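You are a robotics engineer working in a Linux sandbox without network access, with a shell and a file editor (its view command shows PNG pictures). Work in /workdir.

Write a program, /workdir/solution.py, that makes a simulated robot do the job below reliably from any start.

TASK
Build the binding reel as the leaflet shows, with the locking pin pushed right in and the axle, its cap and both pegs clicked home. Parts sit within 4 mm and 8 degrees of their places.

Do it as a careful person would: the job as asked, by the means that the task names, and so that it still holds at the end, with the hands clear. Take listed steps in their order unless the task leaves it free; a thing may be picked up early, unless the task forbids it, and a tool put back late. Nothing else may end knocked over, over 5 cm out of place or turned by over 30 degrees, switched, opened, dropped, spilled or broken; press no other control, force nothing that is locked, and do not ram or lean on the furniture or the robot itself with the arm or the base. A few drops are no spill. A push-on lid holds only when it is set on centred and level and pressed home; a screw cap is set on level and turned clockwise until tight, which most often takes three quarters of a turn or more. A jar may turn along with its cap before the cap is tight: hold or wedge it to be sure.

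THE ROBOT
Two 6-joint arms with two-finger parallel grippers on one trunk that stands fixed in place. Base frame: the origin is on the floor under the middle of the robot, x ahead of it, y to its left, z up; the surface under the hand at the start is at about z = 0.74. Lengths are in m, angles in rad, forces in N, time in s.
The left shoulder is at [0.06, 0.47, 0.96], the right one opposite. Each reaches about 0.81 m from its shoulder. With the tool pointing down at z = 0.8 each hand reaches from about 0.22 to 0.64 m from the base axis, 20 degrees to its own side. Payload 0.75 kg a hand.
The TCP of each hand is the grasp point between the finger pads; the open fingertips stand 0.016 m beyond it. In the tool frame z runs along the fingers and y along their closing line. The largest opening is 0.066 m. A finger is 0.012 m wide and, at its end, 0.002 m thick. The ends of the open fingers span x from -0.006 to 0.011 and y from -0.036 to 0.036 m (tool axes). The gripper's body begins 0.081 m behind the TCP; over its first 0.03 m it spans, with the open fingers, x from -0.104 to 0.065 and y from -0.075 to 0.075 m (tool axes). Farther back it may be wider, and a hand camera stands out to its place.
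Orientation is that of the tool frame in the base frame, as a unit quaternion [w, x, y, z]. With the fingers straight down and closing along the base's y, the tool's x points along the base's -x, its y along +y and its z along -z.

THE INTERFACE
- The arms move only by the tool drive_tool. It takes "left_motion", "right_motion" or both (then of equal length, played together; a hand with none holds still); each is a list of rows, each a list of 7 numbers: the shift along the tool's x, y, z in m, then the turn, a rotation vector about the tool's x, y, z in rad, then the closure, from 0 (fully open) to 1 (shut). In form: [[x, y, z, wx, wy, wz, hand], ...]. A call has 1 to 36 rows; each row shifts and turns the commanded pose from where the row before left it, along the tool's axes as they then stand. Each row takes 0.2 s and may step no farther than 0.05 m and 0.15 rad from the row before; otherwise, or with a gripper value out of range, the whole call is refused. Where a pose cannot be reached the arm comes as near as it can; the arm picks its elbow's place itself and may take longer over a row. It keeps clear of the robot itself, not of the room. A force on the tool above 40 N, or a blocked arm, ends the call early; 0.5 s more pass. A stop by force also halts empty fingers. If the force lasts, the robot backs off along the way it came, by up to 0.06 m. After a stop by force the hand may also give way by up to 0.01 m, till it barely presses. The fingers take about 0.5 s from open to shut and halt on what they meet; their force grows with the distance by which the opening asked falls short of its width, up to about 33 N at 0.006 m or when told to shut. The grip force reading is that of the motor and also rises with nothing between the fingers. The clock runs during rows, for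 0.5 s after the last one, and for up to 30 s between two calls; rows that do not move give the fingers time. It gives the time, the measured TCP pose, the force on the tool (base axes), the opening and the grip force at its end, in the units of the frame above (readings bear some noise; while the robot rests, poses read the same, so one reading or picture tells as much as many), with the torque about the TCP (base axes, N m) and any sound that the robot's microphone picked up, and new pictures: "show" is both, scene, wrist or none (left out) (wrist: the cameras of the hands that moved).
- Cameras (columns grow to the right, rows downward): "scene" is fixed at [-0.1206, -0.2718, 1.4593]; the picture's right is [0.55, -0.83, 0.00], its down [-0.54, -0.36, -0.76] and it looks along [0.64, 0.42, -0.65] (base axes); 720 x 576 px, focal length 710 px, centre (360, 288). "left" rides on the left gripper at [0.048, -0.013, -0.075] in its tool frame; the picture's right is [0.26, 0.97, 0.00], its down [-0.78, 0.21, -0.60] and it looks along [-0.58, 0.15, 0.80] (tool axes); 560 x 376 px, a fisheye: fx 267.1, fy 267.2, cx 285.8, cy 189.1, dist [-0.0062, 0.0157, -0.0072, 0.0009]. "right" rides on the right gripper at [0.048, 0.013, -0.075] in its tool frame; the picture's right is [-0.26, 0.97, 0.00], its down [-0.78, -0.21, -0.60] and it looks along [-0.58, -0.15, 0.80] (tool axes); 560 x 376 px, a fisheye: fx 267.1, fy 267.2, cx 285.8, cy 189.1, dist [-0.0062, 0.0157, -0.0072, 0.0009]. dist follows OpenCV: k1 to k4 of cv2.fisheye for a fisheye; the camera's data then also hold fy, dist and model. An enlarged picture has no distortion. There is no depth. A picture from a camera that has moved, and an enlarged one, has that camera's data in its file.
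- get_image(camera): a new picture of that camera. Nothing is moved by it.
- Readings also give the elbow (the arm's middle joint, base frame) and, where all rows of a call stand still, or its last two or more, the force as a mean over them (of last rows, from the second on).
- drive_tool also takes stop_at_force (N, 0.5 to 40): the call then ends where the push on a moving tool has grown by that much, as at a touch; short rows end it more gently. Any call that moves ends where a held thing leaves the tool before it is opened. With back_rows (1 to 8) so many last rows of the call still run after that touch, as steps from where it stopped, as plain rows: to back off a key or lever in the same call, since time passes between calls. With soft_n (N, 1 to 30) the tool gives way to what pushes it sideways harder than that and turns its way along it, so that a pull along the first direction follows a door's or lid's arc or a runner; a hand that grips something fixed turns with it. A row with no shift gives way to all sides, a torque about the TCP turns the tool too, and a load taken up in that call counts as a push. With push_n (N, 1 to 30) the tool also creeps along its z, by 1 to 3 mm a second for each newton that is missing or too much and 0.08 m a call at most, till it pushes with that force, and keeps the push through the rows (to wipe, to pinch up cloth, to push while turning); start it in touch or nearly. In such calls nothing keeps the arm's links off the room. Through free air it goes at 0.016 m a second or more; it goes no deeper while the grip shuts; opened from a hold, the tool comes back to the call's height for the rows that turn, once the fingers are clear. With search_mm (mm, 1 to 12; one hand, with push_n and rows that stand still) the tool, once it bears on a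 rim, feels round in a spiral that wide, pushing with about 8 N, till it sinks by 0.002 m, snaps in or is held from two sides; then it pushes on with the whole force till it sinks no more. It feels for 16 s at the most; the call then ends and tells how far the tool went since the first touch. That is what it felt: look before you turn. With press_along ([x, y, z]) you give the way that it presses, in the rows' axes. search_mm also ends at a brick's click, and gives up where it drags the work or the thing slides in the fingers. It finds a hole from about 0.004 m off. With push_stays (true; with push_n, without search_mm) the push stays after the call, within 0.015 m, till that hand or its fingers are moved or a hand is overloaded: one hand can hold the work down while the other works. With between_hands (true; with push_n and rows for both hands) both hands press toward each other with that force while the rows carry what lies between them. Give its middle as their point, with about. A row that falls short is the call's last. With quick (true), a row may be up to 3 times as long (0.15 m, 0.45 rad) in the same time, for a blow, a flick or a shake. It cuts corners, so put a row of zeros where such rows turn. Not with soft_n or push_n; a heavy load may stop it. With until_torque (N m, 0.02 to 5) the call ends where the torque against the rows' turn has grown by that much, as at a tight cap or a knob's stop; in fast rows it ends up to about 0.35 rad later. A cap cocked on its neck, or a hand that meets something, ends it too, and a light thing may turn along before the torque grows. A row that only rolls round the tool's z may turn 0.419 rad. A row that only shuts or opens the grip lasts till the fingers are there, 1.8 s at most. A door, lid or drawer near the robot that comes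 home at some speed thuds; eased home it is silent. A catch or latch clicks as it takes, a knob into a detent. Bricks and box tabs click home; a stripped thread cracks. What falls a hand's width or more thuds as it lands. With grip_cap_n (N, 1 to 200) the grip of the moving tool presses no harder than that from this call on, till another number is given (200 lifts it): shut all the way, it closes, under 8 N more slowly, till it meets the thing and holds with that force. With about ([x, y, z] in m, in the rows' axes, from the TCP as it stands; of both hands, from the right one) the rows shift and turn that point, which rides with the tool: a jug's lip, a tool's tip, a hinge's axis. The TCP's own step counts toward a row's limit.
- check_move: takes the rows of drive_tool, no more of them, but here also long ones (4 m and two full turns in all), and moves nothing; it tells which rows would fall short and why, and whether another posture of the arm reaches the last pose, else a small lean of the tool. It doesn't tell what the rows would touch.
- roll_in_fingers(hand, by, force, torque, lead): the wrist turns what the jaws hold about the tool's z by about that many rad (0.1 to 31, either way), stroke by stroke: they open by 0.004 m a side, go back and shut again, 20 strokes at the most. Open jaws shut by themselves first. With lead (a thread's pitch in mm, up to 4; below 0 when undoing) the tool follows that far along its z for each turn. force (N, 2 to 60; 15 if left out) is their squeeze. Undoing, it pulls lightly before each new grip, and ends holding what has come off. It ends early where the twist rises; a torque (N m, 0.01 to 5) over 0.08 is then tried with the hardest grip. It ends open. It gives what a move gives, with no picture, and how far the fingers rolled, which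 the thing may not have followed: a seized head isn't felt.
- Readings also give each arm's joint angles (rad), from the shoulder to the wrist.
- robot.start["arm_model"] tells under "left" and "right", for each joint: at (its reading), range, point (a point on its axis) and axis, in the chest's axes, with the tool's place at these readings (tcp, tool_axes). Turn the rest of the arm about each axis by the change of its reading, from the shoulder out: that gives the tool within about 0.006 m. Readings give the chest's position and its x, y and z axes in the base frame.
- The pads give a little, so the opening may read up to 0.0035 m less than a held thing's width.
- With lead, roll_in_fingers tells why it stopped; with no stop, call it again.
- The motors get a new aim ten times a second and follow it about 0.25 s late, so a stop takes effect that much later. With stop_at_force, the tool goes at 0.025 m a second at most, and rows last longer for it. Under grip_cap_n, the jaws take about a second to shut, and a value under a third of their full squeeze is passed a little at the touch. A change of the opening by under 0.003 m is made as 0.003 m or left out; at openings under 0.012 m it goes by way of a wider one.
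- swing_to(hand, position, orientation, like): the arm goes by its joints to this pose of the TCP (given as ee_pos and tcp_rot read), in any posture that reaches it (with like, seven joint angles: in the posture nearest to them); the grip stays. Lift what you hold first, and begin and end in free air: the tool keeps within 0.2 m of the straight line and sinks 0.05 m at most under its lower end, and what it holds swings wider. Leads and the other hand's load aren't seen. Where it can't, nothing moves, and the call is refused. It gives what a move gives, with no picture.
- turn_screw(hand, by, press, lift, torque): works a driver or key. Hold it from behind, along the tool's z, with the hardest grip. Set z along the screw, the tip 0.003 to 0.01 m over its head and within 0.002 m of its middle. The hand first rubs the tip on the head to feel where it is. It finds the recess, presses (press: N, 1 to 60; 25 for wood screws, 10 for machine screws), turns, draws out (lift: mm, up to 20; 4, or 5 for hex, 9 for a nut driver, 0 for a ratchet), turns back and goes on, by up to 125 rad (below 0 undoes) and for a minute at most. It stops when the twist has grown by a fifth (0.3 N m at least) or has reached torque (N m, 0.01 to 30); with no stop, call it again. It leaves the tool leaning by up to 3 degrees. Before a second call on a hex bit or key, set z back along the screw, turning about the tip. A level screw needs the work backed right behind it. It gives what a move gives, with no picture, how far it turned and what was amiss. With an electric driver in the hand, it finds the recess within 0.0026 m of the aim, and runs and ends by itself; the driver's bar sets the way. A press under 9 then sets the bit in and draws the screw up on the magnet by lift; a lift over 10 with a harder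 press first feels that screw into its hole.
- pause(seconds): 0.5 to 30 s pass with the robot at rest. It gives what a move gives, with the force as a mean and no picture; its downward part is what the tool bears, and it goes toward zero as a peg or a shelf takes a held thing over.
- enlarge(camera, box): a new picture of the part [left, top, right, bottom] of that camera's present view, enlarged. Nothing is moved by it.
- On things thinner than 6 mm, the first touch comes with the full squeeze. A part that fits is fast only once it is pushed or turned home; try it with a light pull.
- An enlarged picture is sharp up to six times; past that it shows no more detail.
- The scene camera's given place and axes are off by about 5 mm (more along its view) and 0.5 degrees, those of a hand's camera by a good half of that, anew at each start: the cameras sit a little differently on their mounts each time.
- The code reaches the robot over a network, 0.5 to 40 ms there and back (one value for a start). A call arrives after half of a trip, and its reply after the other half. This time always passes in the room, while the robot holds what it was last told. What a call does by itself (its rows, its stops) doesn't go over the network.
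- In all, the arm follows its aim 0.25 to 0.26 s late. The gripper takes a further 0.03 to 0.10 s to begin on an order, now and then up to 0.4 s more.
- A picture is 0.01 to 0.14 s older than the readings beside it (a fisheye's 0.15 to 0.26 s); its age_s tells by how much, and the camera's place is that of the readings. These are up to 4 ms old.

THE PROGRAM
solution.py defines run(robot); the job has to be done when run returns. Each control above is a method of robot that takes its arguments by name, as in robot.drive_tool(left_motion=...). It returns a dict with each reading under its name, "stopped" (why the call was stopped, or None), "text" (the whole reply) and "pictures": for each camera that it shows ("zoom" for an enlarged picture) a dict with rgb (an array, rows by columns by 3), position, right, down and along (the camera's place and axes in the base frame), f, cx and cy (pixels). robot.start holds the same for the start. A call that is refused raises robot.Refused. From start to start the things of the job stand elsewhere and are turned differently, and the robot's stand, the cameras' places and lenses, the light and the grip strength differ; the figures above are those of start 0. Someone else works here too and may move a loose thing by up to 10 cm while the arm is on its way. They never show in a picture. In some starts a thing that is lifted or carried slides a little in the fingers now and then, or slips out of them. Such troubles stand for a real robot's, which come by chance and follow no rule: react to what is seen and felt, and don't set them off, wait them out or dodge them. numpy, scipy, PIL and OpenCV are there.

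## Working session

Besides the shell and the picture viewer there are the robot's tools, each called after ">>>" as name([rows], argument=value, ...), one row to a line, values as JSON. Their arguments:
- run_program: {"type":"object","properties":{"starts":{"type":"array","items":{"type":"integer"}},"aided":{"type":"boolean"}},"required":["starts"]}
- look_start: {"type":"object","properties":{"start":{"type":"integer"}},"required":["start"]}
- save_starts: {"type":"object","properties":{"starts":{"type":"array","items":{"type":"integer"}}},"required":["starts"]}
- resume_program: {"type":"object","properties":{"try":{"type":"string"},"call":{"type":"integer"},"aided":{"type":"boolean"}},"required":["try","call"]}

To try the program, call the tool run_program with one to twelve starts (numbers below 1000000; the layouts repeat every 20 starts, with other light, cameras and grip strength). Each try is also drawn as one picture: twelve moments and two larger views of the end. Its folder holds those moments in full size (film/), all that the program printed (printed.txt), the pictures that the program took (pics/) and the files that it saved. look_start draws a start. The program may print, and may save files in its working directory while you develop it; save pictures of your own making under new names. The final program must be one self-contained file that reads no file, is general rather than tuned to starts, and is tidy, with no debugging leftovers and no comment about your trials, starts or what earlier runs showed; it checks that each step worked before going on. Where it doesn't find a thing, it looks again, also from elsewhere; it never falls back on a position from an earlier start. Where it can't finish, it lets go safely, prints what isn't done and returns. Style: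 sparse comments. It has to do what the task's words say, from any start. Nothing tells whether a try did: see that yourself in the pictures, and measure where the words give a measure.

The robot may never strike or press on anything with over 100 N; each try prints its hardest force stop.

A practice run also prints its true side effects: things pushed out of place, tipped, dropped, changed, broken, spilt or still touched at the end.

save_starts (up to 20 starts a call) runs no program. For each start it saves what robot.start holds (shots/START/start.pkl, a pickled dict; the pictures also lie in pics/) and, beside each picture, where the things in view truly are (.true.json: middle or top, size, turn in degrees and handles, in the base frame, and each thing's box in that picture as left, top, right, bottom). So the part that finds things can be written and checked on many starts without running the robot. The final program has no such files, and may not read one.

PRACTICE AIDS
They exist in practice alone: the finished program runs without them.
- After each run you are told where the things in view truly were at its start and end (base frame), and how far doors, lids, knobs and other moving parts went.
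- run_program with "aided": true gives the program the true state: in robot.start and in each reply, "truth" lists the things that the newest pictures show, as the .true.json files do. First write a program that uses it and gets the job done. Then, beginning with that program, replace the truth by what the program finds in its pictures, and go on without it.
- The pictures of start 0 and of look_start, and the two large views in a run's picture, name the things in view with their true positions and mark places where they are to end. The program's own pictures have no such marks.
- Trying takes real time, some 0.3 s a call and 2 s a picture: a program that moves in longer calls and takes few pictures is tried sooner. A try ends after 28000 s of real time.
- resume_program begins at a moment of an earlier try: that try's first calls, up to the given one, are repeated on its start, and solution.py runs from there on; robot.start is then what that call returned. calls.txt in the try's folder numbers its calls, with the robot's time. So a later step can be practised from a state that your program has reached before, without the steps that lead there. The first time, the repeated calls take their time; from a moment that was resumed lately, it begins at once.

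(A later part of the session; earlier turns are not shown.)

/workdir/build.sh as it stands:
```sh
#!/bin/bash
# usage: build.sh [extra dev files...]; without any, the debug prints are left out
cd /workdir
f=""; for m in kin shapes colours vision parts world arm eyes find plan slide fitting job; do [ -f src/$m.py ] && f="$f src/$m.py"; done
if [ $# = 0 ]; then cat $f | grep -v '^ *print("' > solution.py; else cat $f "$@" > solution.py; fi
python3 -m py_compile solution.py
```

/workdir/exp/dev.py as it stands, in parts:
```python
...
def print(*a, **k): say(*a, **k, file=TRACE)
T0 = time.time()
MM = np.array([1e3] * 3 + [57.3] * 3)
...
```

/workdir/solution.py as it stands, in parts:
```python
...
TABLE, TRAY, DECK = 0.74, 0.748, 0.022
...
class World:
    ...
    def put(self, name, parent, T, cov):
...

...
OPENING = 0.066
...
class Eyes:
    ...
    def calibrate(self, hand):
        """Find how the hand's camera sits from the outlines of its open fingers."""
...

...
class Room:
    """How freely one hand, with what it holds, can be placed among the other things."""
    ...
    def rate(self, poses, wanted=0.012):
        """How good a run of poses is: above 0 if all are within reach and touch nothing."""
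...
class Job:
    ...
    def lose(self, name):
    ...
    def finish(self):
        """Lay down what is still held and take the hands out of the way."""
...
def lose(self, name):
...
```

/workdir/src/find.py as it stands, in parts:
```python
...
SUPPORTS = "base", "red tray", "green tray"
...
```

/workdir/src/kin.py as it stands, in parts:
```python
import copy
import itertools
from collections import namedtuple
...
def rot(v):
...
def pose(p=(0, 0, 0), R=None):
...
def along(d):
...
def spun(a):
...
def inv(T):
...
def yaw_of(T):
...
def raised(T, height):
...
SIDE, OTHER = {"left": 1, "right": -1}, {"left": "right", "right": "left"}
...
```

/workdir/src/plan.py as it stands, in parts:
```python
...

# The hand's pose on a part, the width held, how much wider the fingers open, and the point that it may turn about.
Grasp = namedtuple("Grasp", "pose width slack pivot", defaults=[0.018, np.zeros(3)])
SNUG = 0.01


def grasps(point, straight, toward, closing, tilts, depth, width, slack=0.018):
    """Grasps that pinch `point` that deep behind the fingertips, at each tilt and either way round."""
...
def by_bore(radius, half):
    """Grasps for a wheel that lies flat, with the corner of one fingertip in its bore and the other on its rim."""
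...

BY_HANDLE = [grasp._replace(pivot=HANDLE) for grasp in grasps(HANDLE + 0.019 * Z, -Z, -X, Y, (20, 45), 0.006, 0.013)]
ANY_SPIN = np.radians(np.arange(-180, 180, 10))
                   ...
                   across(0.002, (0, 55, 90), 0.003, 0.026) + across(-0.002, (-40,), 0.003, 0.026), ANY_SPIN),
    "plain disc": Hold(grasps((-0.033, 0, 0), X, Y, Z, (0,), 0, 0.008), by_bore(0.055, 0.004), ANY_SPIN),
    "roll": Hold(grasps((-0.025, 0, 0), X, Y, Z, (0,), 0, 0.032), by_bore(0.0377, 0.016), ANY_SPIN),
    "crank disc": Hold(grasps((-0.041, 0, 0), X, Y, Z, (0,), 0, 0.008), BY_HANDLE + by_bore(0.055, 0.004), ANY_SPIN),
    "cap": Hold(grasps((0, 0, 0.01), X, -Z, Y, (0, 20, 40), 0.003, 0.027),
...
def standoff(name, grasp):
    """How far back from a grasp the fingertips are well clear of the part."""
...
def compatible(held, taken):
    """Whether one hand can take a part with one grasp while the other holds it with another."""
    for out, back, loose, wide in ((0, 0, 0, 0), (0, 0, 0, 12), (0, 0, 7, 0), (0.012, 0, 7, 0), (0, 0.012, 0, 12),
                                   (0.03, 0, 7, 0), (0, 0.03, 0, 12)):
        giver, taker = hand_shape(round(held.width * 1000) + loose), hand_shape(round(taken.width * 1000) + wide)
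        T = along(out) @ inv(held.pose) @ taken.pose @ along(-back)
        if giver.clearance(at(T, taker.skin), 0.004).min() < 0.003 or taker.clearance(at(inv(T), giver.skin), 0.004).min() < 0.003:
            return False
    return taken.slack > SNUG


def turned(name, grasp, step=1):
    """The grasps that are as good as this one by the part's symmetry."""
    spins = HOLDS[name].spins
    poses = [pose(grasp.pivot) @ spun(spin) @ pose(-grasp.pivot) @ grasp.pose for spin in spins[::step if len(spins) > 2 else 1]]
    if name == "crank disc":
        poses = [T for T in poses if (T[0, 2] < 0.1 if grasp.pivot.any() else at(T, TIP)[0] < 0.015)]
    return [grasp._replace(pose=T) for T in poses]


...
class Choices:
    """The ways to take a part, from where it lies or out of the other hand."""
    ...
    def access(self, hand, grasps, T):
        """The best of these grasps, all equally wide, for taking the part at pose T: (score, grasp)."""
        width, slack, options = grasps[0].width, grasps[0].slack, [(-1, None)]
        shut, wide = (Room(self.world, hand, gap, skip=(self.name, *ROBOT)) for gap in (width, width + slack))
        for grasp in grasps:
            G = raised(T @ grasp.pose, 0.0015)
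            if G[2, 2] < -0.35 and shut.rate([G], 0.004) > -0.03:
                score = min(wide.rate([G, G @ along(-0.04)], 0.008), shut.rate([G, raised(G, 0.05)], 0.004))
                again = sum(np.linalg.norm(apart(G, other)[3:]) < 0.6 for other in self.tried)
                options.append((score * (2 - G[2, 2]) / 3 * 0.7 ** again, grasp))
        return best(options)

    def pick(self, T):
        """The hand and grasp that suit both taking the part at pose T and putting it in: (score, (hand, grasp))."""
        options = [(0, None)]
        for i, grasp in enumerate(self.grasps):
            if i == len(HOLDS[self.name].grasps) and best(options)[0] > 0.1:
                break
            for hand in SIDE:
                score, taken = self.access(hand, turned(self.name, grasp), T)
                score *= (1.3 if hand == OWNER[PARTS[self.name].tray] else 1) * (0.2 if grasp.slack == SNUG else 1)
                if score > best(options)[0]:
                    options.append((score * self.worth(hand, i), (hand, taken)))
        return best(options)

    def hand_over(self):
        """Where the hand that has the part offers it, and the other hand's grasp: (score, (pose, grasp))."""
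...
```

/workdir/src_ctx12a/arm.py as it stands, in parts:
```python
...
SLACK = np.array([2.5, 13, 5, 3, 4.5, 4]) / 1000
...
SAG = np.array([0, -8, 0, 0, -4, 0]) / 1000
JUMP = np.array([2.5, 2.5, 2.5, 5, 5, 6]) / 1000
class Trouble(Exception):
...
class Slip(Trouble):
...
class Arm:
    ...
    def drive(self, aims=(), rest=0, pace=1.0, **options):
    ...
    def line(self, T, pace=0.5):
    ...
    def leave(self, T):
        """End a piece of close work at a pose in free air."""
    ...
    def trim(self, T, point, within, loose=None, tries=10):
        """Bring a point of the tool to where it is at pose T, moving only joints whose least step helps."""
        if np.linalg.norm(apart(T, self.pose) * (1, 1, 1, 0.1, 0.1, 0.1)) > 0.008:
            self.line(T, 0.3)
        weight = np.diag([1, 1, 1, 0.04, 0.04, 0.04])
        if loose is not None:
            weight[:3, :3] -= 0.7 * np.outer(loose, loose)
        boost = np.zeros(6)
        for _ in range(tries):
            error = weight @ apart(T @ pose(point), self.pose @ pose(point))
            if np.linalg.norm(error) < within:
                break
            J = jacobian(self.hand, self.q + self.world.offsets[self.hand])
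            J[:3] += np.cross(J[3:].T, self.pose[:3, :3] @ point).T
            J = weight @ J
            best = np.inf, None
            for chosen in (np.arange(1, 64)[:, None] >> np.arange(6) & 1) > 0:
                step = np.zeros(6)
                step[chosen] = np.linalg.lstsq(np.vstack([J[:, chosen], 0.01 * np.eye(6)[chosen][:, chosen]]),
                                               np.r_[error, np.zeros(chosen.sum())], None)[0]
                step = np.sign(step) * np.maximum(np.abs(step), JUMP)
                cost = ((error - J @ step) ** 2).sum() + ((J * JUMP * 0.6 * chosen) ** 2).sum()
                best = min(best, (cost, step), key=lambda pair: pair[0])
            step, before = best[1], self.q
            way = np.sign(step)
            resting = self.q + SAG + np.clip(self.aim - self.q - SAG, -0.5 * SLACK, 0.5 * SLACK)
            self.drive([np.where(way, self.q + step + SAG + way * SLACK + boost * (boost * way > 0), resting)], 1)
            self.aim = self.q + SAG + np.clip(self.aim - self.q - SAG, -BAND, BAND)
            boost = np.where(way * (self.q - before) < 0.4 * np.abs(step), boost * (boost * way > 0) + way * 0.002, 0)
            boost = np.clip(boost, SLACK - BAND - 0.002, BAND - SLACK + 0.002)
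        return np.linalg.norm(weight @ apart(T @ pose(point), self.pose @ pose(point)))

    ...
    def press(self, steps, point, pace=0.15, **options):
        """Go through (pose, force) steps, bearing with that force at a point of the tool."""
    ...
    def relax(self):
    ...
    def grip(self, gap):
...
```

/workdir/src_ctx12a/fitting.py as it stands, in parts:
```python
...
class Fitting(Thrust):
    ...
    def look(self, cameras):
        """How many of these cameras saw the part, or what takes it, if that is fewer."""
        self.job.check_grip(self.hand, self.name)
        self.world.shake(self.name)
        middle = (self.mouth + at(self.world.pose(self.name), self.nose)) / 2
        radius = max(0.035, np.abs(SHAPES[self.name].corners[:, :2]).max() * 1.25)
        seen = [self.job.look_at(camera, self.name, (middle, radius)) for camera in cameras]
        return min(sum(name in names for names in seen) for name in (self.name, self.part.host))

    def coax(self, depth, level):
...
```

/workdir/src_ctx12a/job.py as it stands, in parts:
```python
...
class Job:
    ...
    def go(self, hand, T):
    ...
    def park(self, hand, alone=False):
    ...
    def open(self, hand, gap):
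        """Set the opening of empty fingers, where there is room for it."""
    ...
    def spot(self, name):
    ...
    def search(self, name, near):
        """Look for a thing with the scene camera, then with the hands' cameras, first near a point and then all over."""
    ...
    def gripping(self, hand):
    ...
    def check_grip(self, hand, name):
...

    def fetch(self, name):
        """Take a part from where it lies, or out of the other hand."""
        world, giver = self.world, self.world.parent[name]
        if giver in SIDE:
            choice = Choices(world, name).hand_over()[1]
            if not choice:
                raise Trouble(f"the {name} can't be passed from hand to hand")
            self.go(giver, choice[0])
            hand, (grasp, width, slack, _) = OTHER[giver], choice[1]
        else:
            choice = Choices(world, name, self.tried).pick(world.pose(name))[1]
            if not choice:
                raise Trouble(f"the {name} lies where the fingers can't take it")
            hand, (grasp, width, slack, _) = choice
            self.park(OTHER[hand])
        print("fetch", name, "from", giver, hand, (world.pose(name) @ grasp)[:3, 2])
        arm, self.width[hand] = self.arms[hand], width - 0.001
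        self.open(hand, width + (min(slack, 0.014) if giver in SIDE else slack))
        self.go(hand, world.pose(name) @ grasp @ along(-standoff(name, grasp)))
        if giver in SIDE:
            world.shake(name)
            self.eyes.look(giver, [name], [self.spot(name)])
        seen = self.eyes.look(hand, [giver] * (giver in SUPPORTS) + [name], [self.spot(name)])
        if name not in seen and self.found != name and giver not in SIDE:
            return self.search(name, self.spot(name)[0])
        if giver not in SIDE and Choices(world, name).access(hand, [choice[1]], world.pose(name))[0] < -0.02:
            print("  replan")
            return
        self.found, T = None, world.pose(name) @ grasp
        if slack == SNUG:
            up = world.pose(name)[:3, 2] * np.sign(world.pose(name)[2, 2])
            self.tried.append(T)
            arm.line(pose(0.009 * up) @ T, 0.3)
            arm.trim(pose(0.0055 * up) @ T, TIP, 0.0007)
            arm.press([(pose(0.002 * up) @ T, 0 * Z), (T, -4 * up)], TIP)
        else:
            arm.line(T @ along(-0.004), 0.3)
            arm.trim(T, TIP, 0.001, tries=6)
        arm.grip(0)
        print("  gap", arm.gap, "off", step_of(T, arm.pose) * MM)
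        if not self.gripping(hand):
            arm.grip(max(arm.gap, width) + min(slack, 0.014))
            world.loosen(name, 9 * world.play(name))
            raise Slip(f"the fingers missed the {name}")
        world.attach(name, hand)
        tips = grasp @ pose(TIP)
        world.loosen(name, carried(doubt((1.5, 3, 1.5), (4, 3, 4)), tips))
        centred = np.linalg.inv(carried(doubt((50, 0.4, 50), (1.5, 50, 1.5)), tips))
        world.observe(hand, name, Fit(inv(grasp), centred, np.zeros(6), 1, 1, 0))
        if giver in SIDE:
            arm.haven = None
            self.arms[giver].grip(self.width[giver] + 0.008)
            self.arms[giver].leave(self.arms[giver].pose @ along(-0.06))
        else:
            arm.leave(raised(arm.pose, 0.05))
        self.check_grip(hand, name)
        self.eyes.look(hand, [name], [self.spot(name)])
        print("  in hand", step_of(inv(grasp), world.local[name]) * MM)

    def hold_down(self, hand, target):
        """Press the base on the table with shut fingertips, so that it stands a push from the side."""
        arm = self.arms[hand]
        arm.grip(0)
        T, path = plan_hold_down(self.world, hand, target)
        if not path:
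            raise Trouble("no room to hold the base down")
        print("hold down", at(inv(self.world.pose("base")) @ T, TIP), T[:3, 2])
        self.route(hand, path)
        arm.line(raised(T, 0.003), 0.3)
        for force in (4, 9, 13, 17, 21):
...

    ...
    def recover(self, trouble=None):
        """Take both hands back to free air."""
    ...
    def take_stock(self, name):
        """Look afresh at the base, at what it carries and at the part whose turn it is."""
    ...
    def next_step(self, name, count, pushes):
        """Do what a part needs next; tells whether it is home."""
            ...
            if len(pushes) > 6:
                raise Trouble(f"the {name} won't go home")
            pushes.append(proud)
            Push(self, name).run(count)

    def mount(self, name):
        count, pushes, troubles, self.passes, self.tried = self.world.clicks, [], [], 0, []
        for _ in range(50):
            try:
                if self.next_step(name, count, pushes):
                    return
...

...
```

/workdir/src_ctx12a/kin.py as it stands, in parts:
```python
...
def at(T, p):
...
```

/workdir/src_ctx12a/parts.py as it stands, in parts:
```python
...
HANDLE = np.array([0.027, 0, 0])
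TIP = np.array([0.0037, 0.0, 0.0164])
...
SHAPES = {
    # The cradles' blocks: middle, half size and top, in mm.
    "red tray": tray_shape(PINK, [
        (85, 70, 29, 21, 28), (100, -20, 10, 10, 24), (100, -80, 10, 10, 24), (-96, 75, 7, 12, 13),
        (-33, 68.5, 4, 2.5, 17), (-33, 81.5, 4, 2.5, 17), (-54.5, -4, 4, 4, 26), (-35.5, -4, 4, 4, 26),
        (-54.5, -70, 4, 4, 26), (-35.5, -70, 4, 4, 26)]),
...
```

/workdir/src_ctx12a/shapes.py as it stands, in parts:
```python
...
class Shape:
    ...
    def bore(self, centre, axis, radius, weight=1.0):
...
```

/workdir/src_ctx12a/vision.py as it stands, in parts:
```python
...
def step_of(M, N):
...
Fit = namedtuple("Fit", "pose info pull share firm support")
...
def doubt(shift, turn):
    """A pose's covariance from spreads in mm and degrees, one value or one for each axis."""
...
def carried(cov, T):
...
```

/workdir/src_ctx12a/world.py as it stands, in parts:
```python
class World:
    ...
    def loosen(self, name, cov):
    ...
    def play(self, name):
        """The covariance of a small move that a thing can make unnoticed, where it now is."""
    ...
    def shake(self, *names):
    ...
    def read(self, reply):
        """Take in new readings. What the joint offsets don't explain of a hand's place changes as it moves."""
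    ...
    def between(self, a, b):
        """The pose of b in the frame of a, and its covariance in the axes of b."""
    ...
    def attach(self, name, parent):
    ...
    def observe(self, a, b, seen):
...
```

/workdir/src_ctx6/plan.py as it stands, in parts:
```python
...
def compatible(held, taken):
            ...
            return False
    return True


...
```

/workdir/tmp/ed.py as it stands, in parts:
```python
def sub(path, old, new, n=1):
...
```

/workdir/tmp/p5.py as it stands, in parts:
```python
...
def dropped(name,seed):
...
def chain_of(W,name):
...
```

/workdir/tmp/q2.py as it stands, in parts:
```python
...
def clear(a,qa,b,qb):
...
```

```bash
cd /workdir; cat > tmp/e.py <<'E'
from ed import *
A,P,J,F,K='../src/arm.py','../src/plan.py','../src/job.py','../src/fitting.py','../src/kin.py'
sub(A,'''            best = np.inf, None
''','''            options = []
''')
sub(A,'''                cost = ((error - J @ step) ** 2).sum() + ((J * JUMP * 0.6 * chosen) ** 2).sum()
                best = min(best, (cost, step), key=lambda pair: pair[0])
            step, before = best[1], self.q
''','''                options.append((-((error - J @ step) ** 2).sum() - ((J * JUMP * 0.6 * chosen) ** 2).sum(), step))
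            step, before = best(options)[1], self.q
''')
sub(A,'''            self.drive([np.where(way, self.q + step + SAG + way * SLACK + boost * (boost * way > 0), resting)], 1)
''','''            reply = self.drive([np.where(way, self.q + step + SAG + way * SLACK + boost * (boost * way > 0), resting)], 1)
            if reply["stopped"] or np.linalg.norm(reply[self.hand + "_contact_force"]) > 15:
                self.relax()
                break
''')
sub(A,'''moving only joints whose least step helps."""''','''by joints whose least step helps; ends at a touch."""''')
sub(F,'''        """How many of these cameras saw the part, or what takes it, if that is fewer."""''','''        """How many cameras saw the part, or what takes it, if that is fewer. The base alone counts for a little."""''')
sub(F,'''        return min(sum(name in names for names in seen) for name in (self.name, self.part.host))
''','''        part, host, base = (sum(name in names for names in seen) for name in (self.name, self.part.host, "base"))
        return min(part, max(host, base / 4))
''')
sub(P,'''# The hand's pose on a part, the width held, how much wider the fingers open, and the point that it may turn about.
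Grasp = namedtuple("Grasp", "pose width slack pivot", defaults=[0.018, np.zeros(3)])
SNUG = 0.01
''','''# The hand's pose on a part, the width held, how much wider the fingers open, the point that it may turn about,
# and the angle by which the part swings into line between the fingers as it is lifted.
Grasp = namedtuple("Grasp", "pose width slack pivot skew", defaults=[0.018, np.zeros(3), 0])
SNUG = 0.01


def taking(grasp):
    """The hand's pose on the part before it is lifted."""
    return grasp.pose @ pose(TIP - 0.007 * Z, rot(X * grasp.skew)) @ pose(0.007 * Z - TIP)
''')
sub(P,'''BY_HANDLE = [''','''BY_RAISED_RIM = [grasp._replace(skew=skew) for grasp in grasps((-0.041, 0, 0), X, Y, Z, (0,), 0, 0.008, 0.015)
                 for skew in (-0.5, -0.33, 0.33, 0.5)]
BY_HANDLE = [''')
sub(P,'''0, 0.008), by_bore(0.055, 0.004), ANY_SPIN),''','''0, 0.008), BY_RAISED_RIM + by_bore(0.055, 0.004), ANY_SPIN),''')
sub(P,'''0, 0.008), BY_HANDLE + by_bore(0.055, 0.004), ANY_SPIN),''','''0, 0.008),
                       BY_HANDLE + BY_RAISED_RIM + by_bore(0.055, 0.004), ANY_SPIN),''')
sub(P,'''    return taken.slack > SNUG
''','''    return taken.slack > SNUG and not taken.skew
''')
sub(P,'''    if name == "crank disc":
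        poses''','''    if name == "crank disc" and not grasp.skew:
        poses''')
sub(P,'''            G = raised(T @ grasp.pose, 0.0015)''','''            G = raised(T @ taking(grasp), 0.0015)''')
sub(P,'''(0.2 if grasp.slack == SNUG else 1)''','''(0.05 if grasp.slack == SNUG else 1 - abs(grasp.skew))''')
between(J,'    def fetch(self, name):','    def hold_down','''    def fetch(self, name):
        """Take a part from where it lies, or out of the other hand."""
        world, giver = self.world, self.world.parent[name]
        if giver in SIDE:
            choice = Choices(world, name).hand_over()[1]
            if not choice:
                raise Trouble(f"the {name} can't be passed from hand to hand")
            self.go(giver, choice[0])
            hand, grasp = OTHER[giver], choice[1]
        else:
            choice = Choices(world, name, self.tried).pick(world.pose(name))[1]
            if not choice:
                raise Trouble(f"the {name} lies where the fingers can't take it")
            hand, grasp = choice
            self.park(OTHER[hand])
        print("fetch", name, "from", giver, hand, (world.pose(name) @ taking(grasp))[:3, 2], grasp.slack, grasp.skew)
        arm, self.width[hand] = self.arms[hand], grasp.width - 0.001
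        self.open(hand, grasp.width + (min(grasp.slack, 0.014) if giver in SIDE else grasp.slack))
        self.go(hand, world.pose(name) @ taking(grasp) @ along(-standoff(name, grasp.pose)))
        if giver in SIDE:
            world.shake(name)
            self.eyes.look(giver, [name], [self.spot(name)])
        seen = self.eyes.look(hand, [giver] * (giver in SUPPORTS) + [name], [self.spot(name)])
        if name not in seen and self.found != name and giver not in SIDE:
            return self.search(name, self.spot(name)[0])
        if giver not in SIDE and Choices(world, name).access(hand, [grasp], world.pose(name))[0] < -0.02:
            print("  replan")
            return
        self.found = None
        self.pinch(hand, name, grasp)
        if giver in SIDE:
            arm.haven = None
            self.arms[giver].grip(self.width[giver] + 0.008)
            self.arms[giver].leave(self.arms[giver].pose @ along(-0.06))
        else:
            arm.leave(raised(arm.pose, 0.05 + 0.04 * abs(grasp.skew)))
        self.check_grip(hand, name)
        self.eyes.look(hand, [name], [self.spot(name)])
        print("  in hand", step_of(inv(grasp.pose), world.local[name]) * MM)

    def hook(self, arm, T, up):
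        """Shut the fingers on a flat wheel, one of them in its bore."""
        self.tried.append(T)
        arm.line(pose(0.009 * up) @ T, 0.3)
        arm.trim(pose(0.0055 * up) @ T, TIP, 0.0007)
        arm.press([(pose(0.002 * up) @ T, 0 * Z), (T, -4 * up)], TIP)
        arm.grip(0)
        # The fingertip needs time to slide to where it jams.
        arm.press([(pose(0.005 * up) @ arm.pose, 0 * Z)], TIP, 0.01)

    def pinch(self, hand, name, grasp):
        """Go the last of the way to a part and shut the fingers on it."""
        world, arm, P = self.world, self.arms[hand], self.world.pose(name)
        if grasp.slack == SNUG:
            self.hook(arm, P @ grasp.pose, P[:3, 2] * np.sign(P[2, 2]))
        else:
            arm.line(P @ taking(grasp) @ along(-0.004), 0.3)
            arm.trim(P @ taking(grasp), TIP, 0.001, tries=6)
            arm.grip(0)
        print("  gap", arm.gap, "off", step_of(P @ taking(grasp), arm.pose) * MM)
        if not (self.gripping(hand) or grasp.skew and arm.gap > grasp.width):
            arm.grip(max(arm.gap, grasp.width) + min(grasp.slack, 0.014))
            world.loosen(name, 9 * world.play(name))
            raise Slip(f"the fingers missed the {name}")
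        world.attach(name, hand)
        world.local[name] = inv(grasp.pose) @ taking(grasp) @ world.local[name]
        tips = grasp.pose @ pose(TIP)
        world.loosen(name, carried(doubt((1.5, 3, 1.5), (4, 3, 4)), tips) * (3 if grasp.skew else 1))
        centred = np.linalg.inv(carried(doubt((50, 0.4, 50), (1.5, 50, 1.5)), tips))
        world.observe(hand, name, Fit(inv(grasp.pose), centred, np.zeros(6), 1, 1, 0))

''')
between(J,'        for _ in range(50):\n            try:\n                if self.next_step','        raise Trouble(f"the {name} won\'t go home")\n\n    def put_down','''        for _ in range(70):
            try:
                if self.next_step(name, count, pushes):
                    return
            except Trouble as trouble:
                troubles.append(str(trouble))
                if troubles.count(str(trouble)) > (13 if isinstance(trouble, Slip) else 2):
                    raise
                self.recover(trouble)
                if troubles.count(str(trouble)) % 3 == 2 and not (isinstance(trouble, Slip) and self.world.parent[name] in SIDE):
                    self.take_stock(name)
''')
sub(K,'import copy\n','''"""Builds the binding reel of the leaflet with two soft arms.

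Models of all parts are fitted to the edges in the pictures, and one filter keeps their poses together with the errors
of the arms and cameras. The base is slid to where both hands reach it. Then each part is fetched, lined up, led in,
pressed till it clicks where it has to, and looked at before the next one's turn.
"""
import copy
''')
E
(cd tmp; python3 e.py); cat src/world.py | sed -n 1,122p; cat tmp/p5.py
```

```text
class World:
    """Kalman filter over a tree of frames (hands, cameras, things) and the offsets of the arms' joints."""

    WOBBLE = doubt(0.8, 0.25)

    def __init__(self, start):
        self.q = {hand: read_joints(start, hand) for hand in SIDE}
        self.gap = {hand: start[hand + "_finger_gap"] for hand in SIDE}
        self.offsets = {hand: np.zeros(6) for hand in SIDE}
        self.local, self.parent, self.slot, self.clicks = {}, {}, {}, 0
        self.P = np.zeros((0, 0))
        for hand in SIDE:
            self.reset(hand + " joints", np.diag([0.022, 0.02, 0.022, 0.045, 0.04, 0.06]) ** 2)
            self.put(hand, None, np.eye(4), self.WOBBLE)

    def reset(self, name, cov):
        if name not in self.slot:
            self.slot[name] = slice(len(self.P), len(self.P) + 6)
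            self.P = np.pad(self.P, (0, 6))
        i = self.slot[name]
        self.P[i] = self.P[:, i] = 0
        self.P[i, i] = cov

    def put(self, name, parent, T, cov):
        self.local[name], self.parent[name] = T, parent
        self.reset(name, cov)

    def loosen(self, name, cov):
        self.P[self.slot[name], self.slot[name]] += cov

    def play(self, name):
        """The covariance of a small move that a thing can make unnoticed, where it now is."""
        parent, T = self.parent[name], self.local[name]
        if parent in SIDE:
            return carried(doubt((1.2, 0.15, 1.2), (0.5, 2.5, 0.5)), inv(T) @ pose(TIP))
        if name not in PARTS:
            return doubt((1.5, 1.5, 0.02), (0.02, 0.02, 0.6))
        if parent != PARTS[name].host:
            return carried(doubt((1.5, 1.5, 0.3), (0.7, 0.7, 2)), pose(R=T[:3, :3].T))
        if name == "post":
            return carried(doubt(0.2, (0.6, 1.2, 0.4)), along(PIN_HEIGHT))
        return doubt((0.2, 0.2, 0.2 if name == "axle" else 1.5), (0.7, 0.7, 0.1))

    def shake(self, *names):
        for name in names:
            self.loosen(name, self.play(name))

    def read(self, reply):
        """Take in new readings. What the joint offsets don't explain of a hand's place changes as it moves."""
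        self.clicks += "snap" in reply["text"] or "click" in reply["text"]
        for hand in SIDE:
            q, i = read_joints(reply, hand), self.slot[hand]
            keep = np.exp(-max(np.linalg.norm(q - self.q[hand]) - 0.003, 0) / 0.8)
            self.P[i] *= keep
            self.P[:, i] *= keep
            self.loosen(hand, (1 - keep ** 2) * self.WOBBLE)
            self.local[hand] = stepped(np.eye(4), keep * step_of(np.eye(4), self.local[hand]))
            self.q[hand], self.gap[hand] = q, reply[hand + "_finger_gap"]

    def tool(self, hand, q):
        return fk(hand, q + self.offsets[hand]) @ self.local[hand]

    def joints_for(self, hand, T, margin=0.0):
        q = ik(hand, T @ inv(self.local[hand]), margin)
        return None if q is None else q - self.offsets[hand]

    def pose(self, name):
        if name in SIDE:
            return self.tool(name, self.q[name])
        return np.eye(4) if name is None else self.pose(self.parent[name]) @ self.local[name]

    def bodies(self):
        found = {name: (shape, self.pose(name)) for name, shape in SHAPES.items() if name in self.local}
        for hand in SIDE:
            found[hand] = hand_shape(round(self.gap[hand] * 1000)), self.pose(hand)
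            found[hand + " arm"] = arm_shape(hand, self.q[hand] + self.offsets[hand]), np.eye(4)
        return found

    def family(self, name):
        """A thing and all that it carries."""
        return [name] + [member for child, parent in self.parent.items() if parent == name for member in self.family(child)]

    def slope(self, name):
        """How the frame shifts and turns, in its own axes, with each of the filter's states."""
        if name is None:
            return np.zeros((6, len(self.P)))
        J = adjoint(inv(self.local[name])) @ self.slope(self.parent[name])
        J[:, self.slot[name]] = np.eye(6)
        if name in SIDE:
            back = np.kron(np.eye(2), self.pose(name)[:3, :3].T)
            J[:, self.slot[name + " joints"]] = back @ jacobian(name, self.q[name] + self.offsets[name])
        return J

    def relation(self, a, b):
        M = inv(self.pose(a)) @ self.pose(b)
        return M, self.slope(b) - adjoint(inv(M)) @ self.slope(a)

    def between(self, a, b):
        """The pose of b in the frame of a, and its covariance in the axes of b."""
        M, J = self.relation(a, b)
        return M, J @ self.P @ J.T

    def attach(self, name, parent):
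        (M, J), i = self.relation(parent, name), self.slot[name]
        self.P[i] = J @ self.P
        self.P[:, i] = self.P @ J.T
        self.local[name], self.parent[name] = M, parent

    def observe(self, a, b, seen):
        local, offsets, x = dict(self.local), dict(self.offsets), np.zeros(len(self.P))
        soften = np.linalg.inv(np.eye(6) + seen.info @ doubt(0.08, 0.06))
        info, pull = soften @ seen.info, soften @ seen.pull
        for _ in range(3):
            M, J = self.relation(a, b)
            gain = self.P @ J.T @ np.linalg.inv(np.eye(6) + info @ J @ self.P @ J.T)
            x = gain @ (pull + info @ (J @ x - step_of(seen.pose, M)))
            self.local = {name: stepped(T, x[self.slot[name]]) for name, T in local.items()}
            self.offsets = {hand: offsets[hand] + x[self.slot[hand + " joints"]] for hand in SIDE}
        self.P -= gain @ info @ J @ self.P
        self.P = (self.P + self.P.T) / 2
# coverage of dropped parts
exec(open('/workdir/tmp/p1.py').read().split("if __na"+"me__=='__main__':\n  for s in map")[0])
rest=lambda W,h: W.joints_for(h,aim((0.3,0.47*SIDE[h]-0.05,1.04),-Z,Y))
def dropped(name,seed):
    rng=np.random.default_rng(seed); s=int(rng.choice([0,1,2,3,4,5,10,11,12,13,16,19]))
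    W=world_of(s); G=W.pose('green tray'); W.local['base']=STATION.setdefault(s,None) if STATION.get(s) is not None else base_station(W); STATION[s]=W.local['base']
    for h in SIDE: W.q[h]=rest(W,h)
    for n,p in PARTS.items():
        if n==name: break
        W.put(n,'base',p.place,doubt(1,1))
    a,b=W.pose(name)[:3,3],(W.pose('base')@PARTS[name].place@along(PARTS[name].stroke))[:3,3]
    W.put(name,None,NOWHERE,doubt(1,1)); bodies=W.bodies(); R=resting_poses(name)
    downs=np.array([T[2,:3] for T in R]); kinds=np.unique(downs.round(2),axis=0); k=kinds[rng.integers(len(kinds))]
    if 'peg' in name or name=='post': k=kinds[np.abs(kinds[:,2])<.5][rng.integers((np.abs(kinds[:,2])<.5).sum())]
    R=[T for T,d in zip(R,downs) if np.allclose(d.round(2),k)]
    while True:
        p=a+rng.uniform()*(b-a)+rng.normal(size=3)*.04; p[2]=support_height(bodies,p)
        T=pose(p)@R[rng.integers(len(R))]; P=at(raised(T,.0005),SHAPES[name].skin)
        low=at(T,SHAPES[name].corners); 
        if all(sh.clearance(at(inv(N),P)).min()>0 for o,(sh,N) in bodies.items() if o!=name) and abs(p[0]-G[0,3])<.19 and all(support_height(bodies,p+.5*(c-p))==p[2] for c in low[::5]): break
    W.put(name,None,T,doubt(1,1)); return s,W,k
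STATION={}
def chain_of(W,name):
    sc,ch=Choices(W,name).pick(W.pose(name))
    if not ch: return 'NONE'
    out=''; h,G=ch
    for i in range(4):
        out+=h[0].upper(); W.put(name,h,inv(G.pose),doubt(1,1)); W.gap[h]=G.width; W.gap[OTHER[h]]=.066
        s2=plan_place(W,h,name,G)[0]
        if s2>0: return out+'%.1f'%s2
        sc,ch=Choices(W,name).hand_over()
        if not ch: return out+'-NOPASS'
        h,G=OTHER[h],ch[1]
    return out+'LOOP'
if __name__=='__main__':
  for name in sys.argv[2:]:
    print(name,end=': ',flush=True); t=time.time()
    for seed in range(int(sys.argv[1])):
        s,W,k=dropped(name,seed); p=W.pose(name)[:3,3]; r=chain_of(W,name)
        print(r+(f'[{seed} L{s} {k} {p}]' if 'NO' in r or 'LOOP' in r else ''),end=' ',flush=True)
    print('%.0fs'%(time.time()-t))
```

```bash
cd /workdir; cat > tmp/e.py <<'E'
from ed import *
P='../src/plan.py'
sub(P,'''holds it with another."""
''','''holds it with another."""
    if taken.slack == SNUG or taken.skew:
        return False
''')
sub(P,'''    return taken.slack > SNUG and not taken.skew
''','''    return True
''')
sub('p5.py',"out+=h[0].upper();","out+=h[0].upper()+('b' if G.slack==SNUG else 's%.1f:'%abs(G.skew) if G.skew else '');")
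E
(cd tmp; python3 e.py); cat > tmp/p6.py <<'E'
exec(open('/workdir/tmp/p5.py').read().split("if __na"+"me__=='__main__':\n  for name")[0])
_rp=resting_poses
def resting_poses(name):
    T=pose(R=rot(Y*(np.pi+np.radians(17.5))))
    if at(T,HANDLE)[2]<0: T=pose(R=rot(Y*(np.pi-np.radians(17.5))))
    T=raised(T,-at(T,SHAPES[name].corners)[:,2].min())
    return [spun(y)@T for y in np.linspace(0,6.28,48)]
for seed in range(int(sys.argv[1]),int(sys.argv[2])):
    s,W,k=dropped('crank disc',seed); t=time.time(); P=W.pose('crank disc'); print(P[:3,3],'%4.0f'%np.degrees(yaw_of(P)),chain_of(W,'crank disc'),'%.0fs'%(time.time()-t),flush=True)
E
python3 tmp/p6.py 0 9 > tmp/o1.txt & python3 tmp/p6.py 9 18; wait; cat tmp/o1.txt
```

```text
[ 0.46 -0.12  0.77]  134 Rs0.3:0.4 4s
[0.38 0.18 0.78]  -96 Ls0.3:0.4 4s
[ 0.46 -0.08  0.77]   42 RbL0.6 14s
[ 0.44 -0.13  0.77]  -65 Rs0.3:0.4 3s
[0.38 0.15 0.78]  -80 Ls0.5:0.4 3s
[ 0.4  -0.22  0.77]  119 Rs0.5:0.4 4s
[0.35 0.1  0.78]   11 Rs0.5:0.4 3s
[ 0.41 -0.01  0.77]   34 Ls0.3:0.4 3s
[0.47 0.05 0.77]  111 Ls0.5:0.4 3s
[ 0.37 -0.03  0.76] -157 Rs0.5:0.4 4s
[0.44 0.14 0.78]  111 Ls0.3:0.4 4s
[ 0.43 -0.21  0.77]   73 Rs0.3:0.4 4s
[0.37 0.02 0.77] -172 Rs0.5:0.3 3s
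[0.48 0.03 0.77] -103 Rs0.3:0.3 3s
[0.43 0.15 0.78]  111 Ls0.5:0.4 3s
[ 0.42 -0.13  0.77]   11 Rs0.5:0.4 3s
[0.34 0.14 0.78] -142 Rs0.3:0.4 3s
[0.35 0.17 0.78]  -65 Ls0.5:0.4 3s
```

```bash
cd /workdir; cat > exp/bore2.py <<'E'

START = int(os.getcwd().split("start")[-1])
_full = _run
NOTE = {}
def hook(self, arm, T, up):
    v = NOTE["v"]; self.tried.append(T)
    arm.line(pose(0.009 * up) @ T, 0.3)
    arm.trim(pose(0.0055 * up) @ T, TIP, 0.0007)
    arm.press([(pose(0.002 * up) @ T, 0 * Z), (T, -4 * up)], TIP)
    z0 = at(arm.pose, TIP) @ up
    if v == "free": arm.press([(pose(0.0012 * up) @ arm.pose, 0 * Z)], TIP)
    if v == "soft":
        arm.closure = 1.0; arm.drive(rest=12, grip_cap_n=14)
    else: arm.grip(0)
    NOTE["g"] = [arm.gap * 1000]; NOTE["z"] = [(at(arm.pose, TIP) @ up - z0) * 1000]
    if v == "steps":
        for _ in range(4):
            arm.press([(pose(0.0008 * up) @ arm.pose, 0 * Z)], TIP, 0.01); NOTE["g"].append(arm.gap * 1000); NOTE["z"].append((at(arm.pose, TIP) @ up - z0) * 1000)
    else:
        arm.press([(pose(0.005 * up) @ arm.pose, 0 * Z)], TIP, 0.004 if v == "slower" else 0.01)
        NOTE["g"].append(arm.gap * 1000); NOTE["z"].append((at(arm.pose, TIP) @ up - z0) * 1000)

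def _run(robot):
    if START < 300: return _full(robot)
    Job.hook = hook
    job = Job(robot); world = job.world; rng = np.random.default_rng(START)
    for hand in SIDE:
        job.arms[hand].grip(OPENING); job.eyes.calibrate(hand)
    job.search("green tray", (0.45, -0.1)); world.put("red tray", None, pose((0, 0.63, 0)) @ world.pose("green tray"), doubt(1, 1))
    job.search("base", (0.45, 0.2))
    name = "crank disc" if START % 10 == 1 else "plain disc"
    Choices.worth = lambda self, hand, i, passes=2: float(hand == "right")
    while world.parent[name] not in SIDE: job.fetch(name)
    Choices.worth = lambda self, hand, i, passes=2: rng.uniform(.5, 1)
    def lay():
        hand = world.parent[name]; arm = job.arms[hand]
        B = world.pose("base"); room = Room(world, hand); G = inv(world.local[name]); opts = []
        spot = at(B, (.045, 0, DECK))
        for yaw in np.arange(12) * np.pi / 6:
            for flip in (1,) if name == "crank disc" else (1, -1):
                for spin in np.arange(12) * np.pi / 6:
                    T = pose(spot) @ spun(yaw) @ pose(R=rot(Y * (np.pi / 2 + flip * .85))) @ spun(spin)
                    T = raised(T, spot[2] + .008 - at(T, SHAPES[name].corners)[:, 2].min()) @ G
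                    opts.append((room.rate([T, raised(T, .05)], .005) * (2 - T[2, 2]) * rng.uniform(.5, 1), T))
        score, T = best(opts); print("lay", name, score)
        job.go(hand, raised(T, .05)); arm.line(T); arm.grip(.06); arm.line(T @ along(-.05)); arm.line(raised(arm.pose, .05))
        job.lose(name)
    lay()
    _pinch = Job.pinch
    def pinch(self, hand, name, grasp):
        NOTE.update(hand=hand, grasp=grasp, P=world.pose(name)); _pinch(self, hand, name, grasp)
    Job.pinch = pinch
    while time.time() - T0 < 3400 and job.robot.last["t"] < 3300:
        NOTE.clear(); NOTE.update(v=rng.choice(["slow", "slow", "slower", "free", "soft", "steps"]), g=[], z=[]); res = "fail"; job.tried = []
        try:
            while world.parent[name] not in SIDE: job.fetch(name)
            hand = NOTE["hand"]; arm = job.arms[hand]; H = arm.pose; M = pose(job.spot(name)[0]); res = "late"; NOTE["g"].append(arm.gap * 1000)
            try: arm.line(raised(M @ pose(R=rot(.5 * H[:3, 1])) @ inv(M) @ H, .04), .6)
            except Slip: raise
            except Trouble: pass
            arm.line(H, .6); job.check_grip(hand, name); res = "OK"; NOTE["g"].append(arm.gap * 1000)
        except Trouble as t:
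            res += " " + str(t); job.recover(t)
        g = NOTE.get("grasp")
        print("RESULT", name, NOTE.get("hand"), NOTE["v"] if g and g.slack == SNUG else g and "skew %.2f" % g.skew, res, np.round(NOTE["g"], 1), np.round(NOTE["z"], 1), "tilt", g and round(np.degrees(np.arccos(NOTE["P"][2, 2]))))
        if not g: break
        arm = job.arms[NOTE["hand"]]
        if res == "OK" and g.slack == SNUG:
            arm.line(raised(NOTE["P"] @ g.pose, .001), .3); arm.closure = float(1 - (g.width + g.slack) / .066); arm.drive(rest=3, grip_cap_n=200)
            world.put(name, None, NOTE["P"], carried(doubt((5, 5, 2), 2), pose(R=NOTE["P"][:3, :3].T))); arm.leave(raised(arm.pose, .05))
        elif res == "OK": lay()
        else:
            arm.drive(rest=1, grip_cap_n=200)
            if world.parent[name] in SIDE: job.lose(name)
    job.finish()
E
./build.sh exp/dev.py exp/bore2.py && python3 -m pyflakes solution.py 2>/dev/null | head
```

```text
(no output)
```

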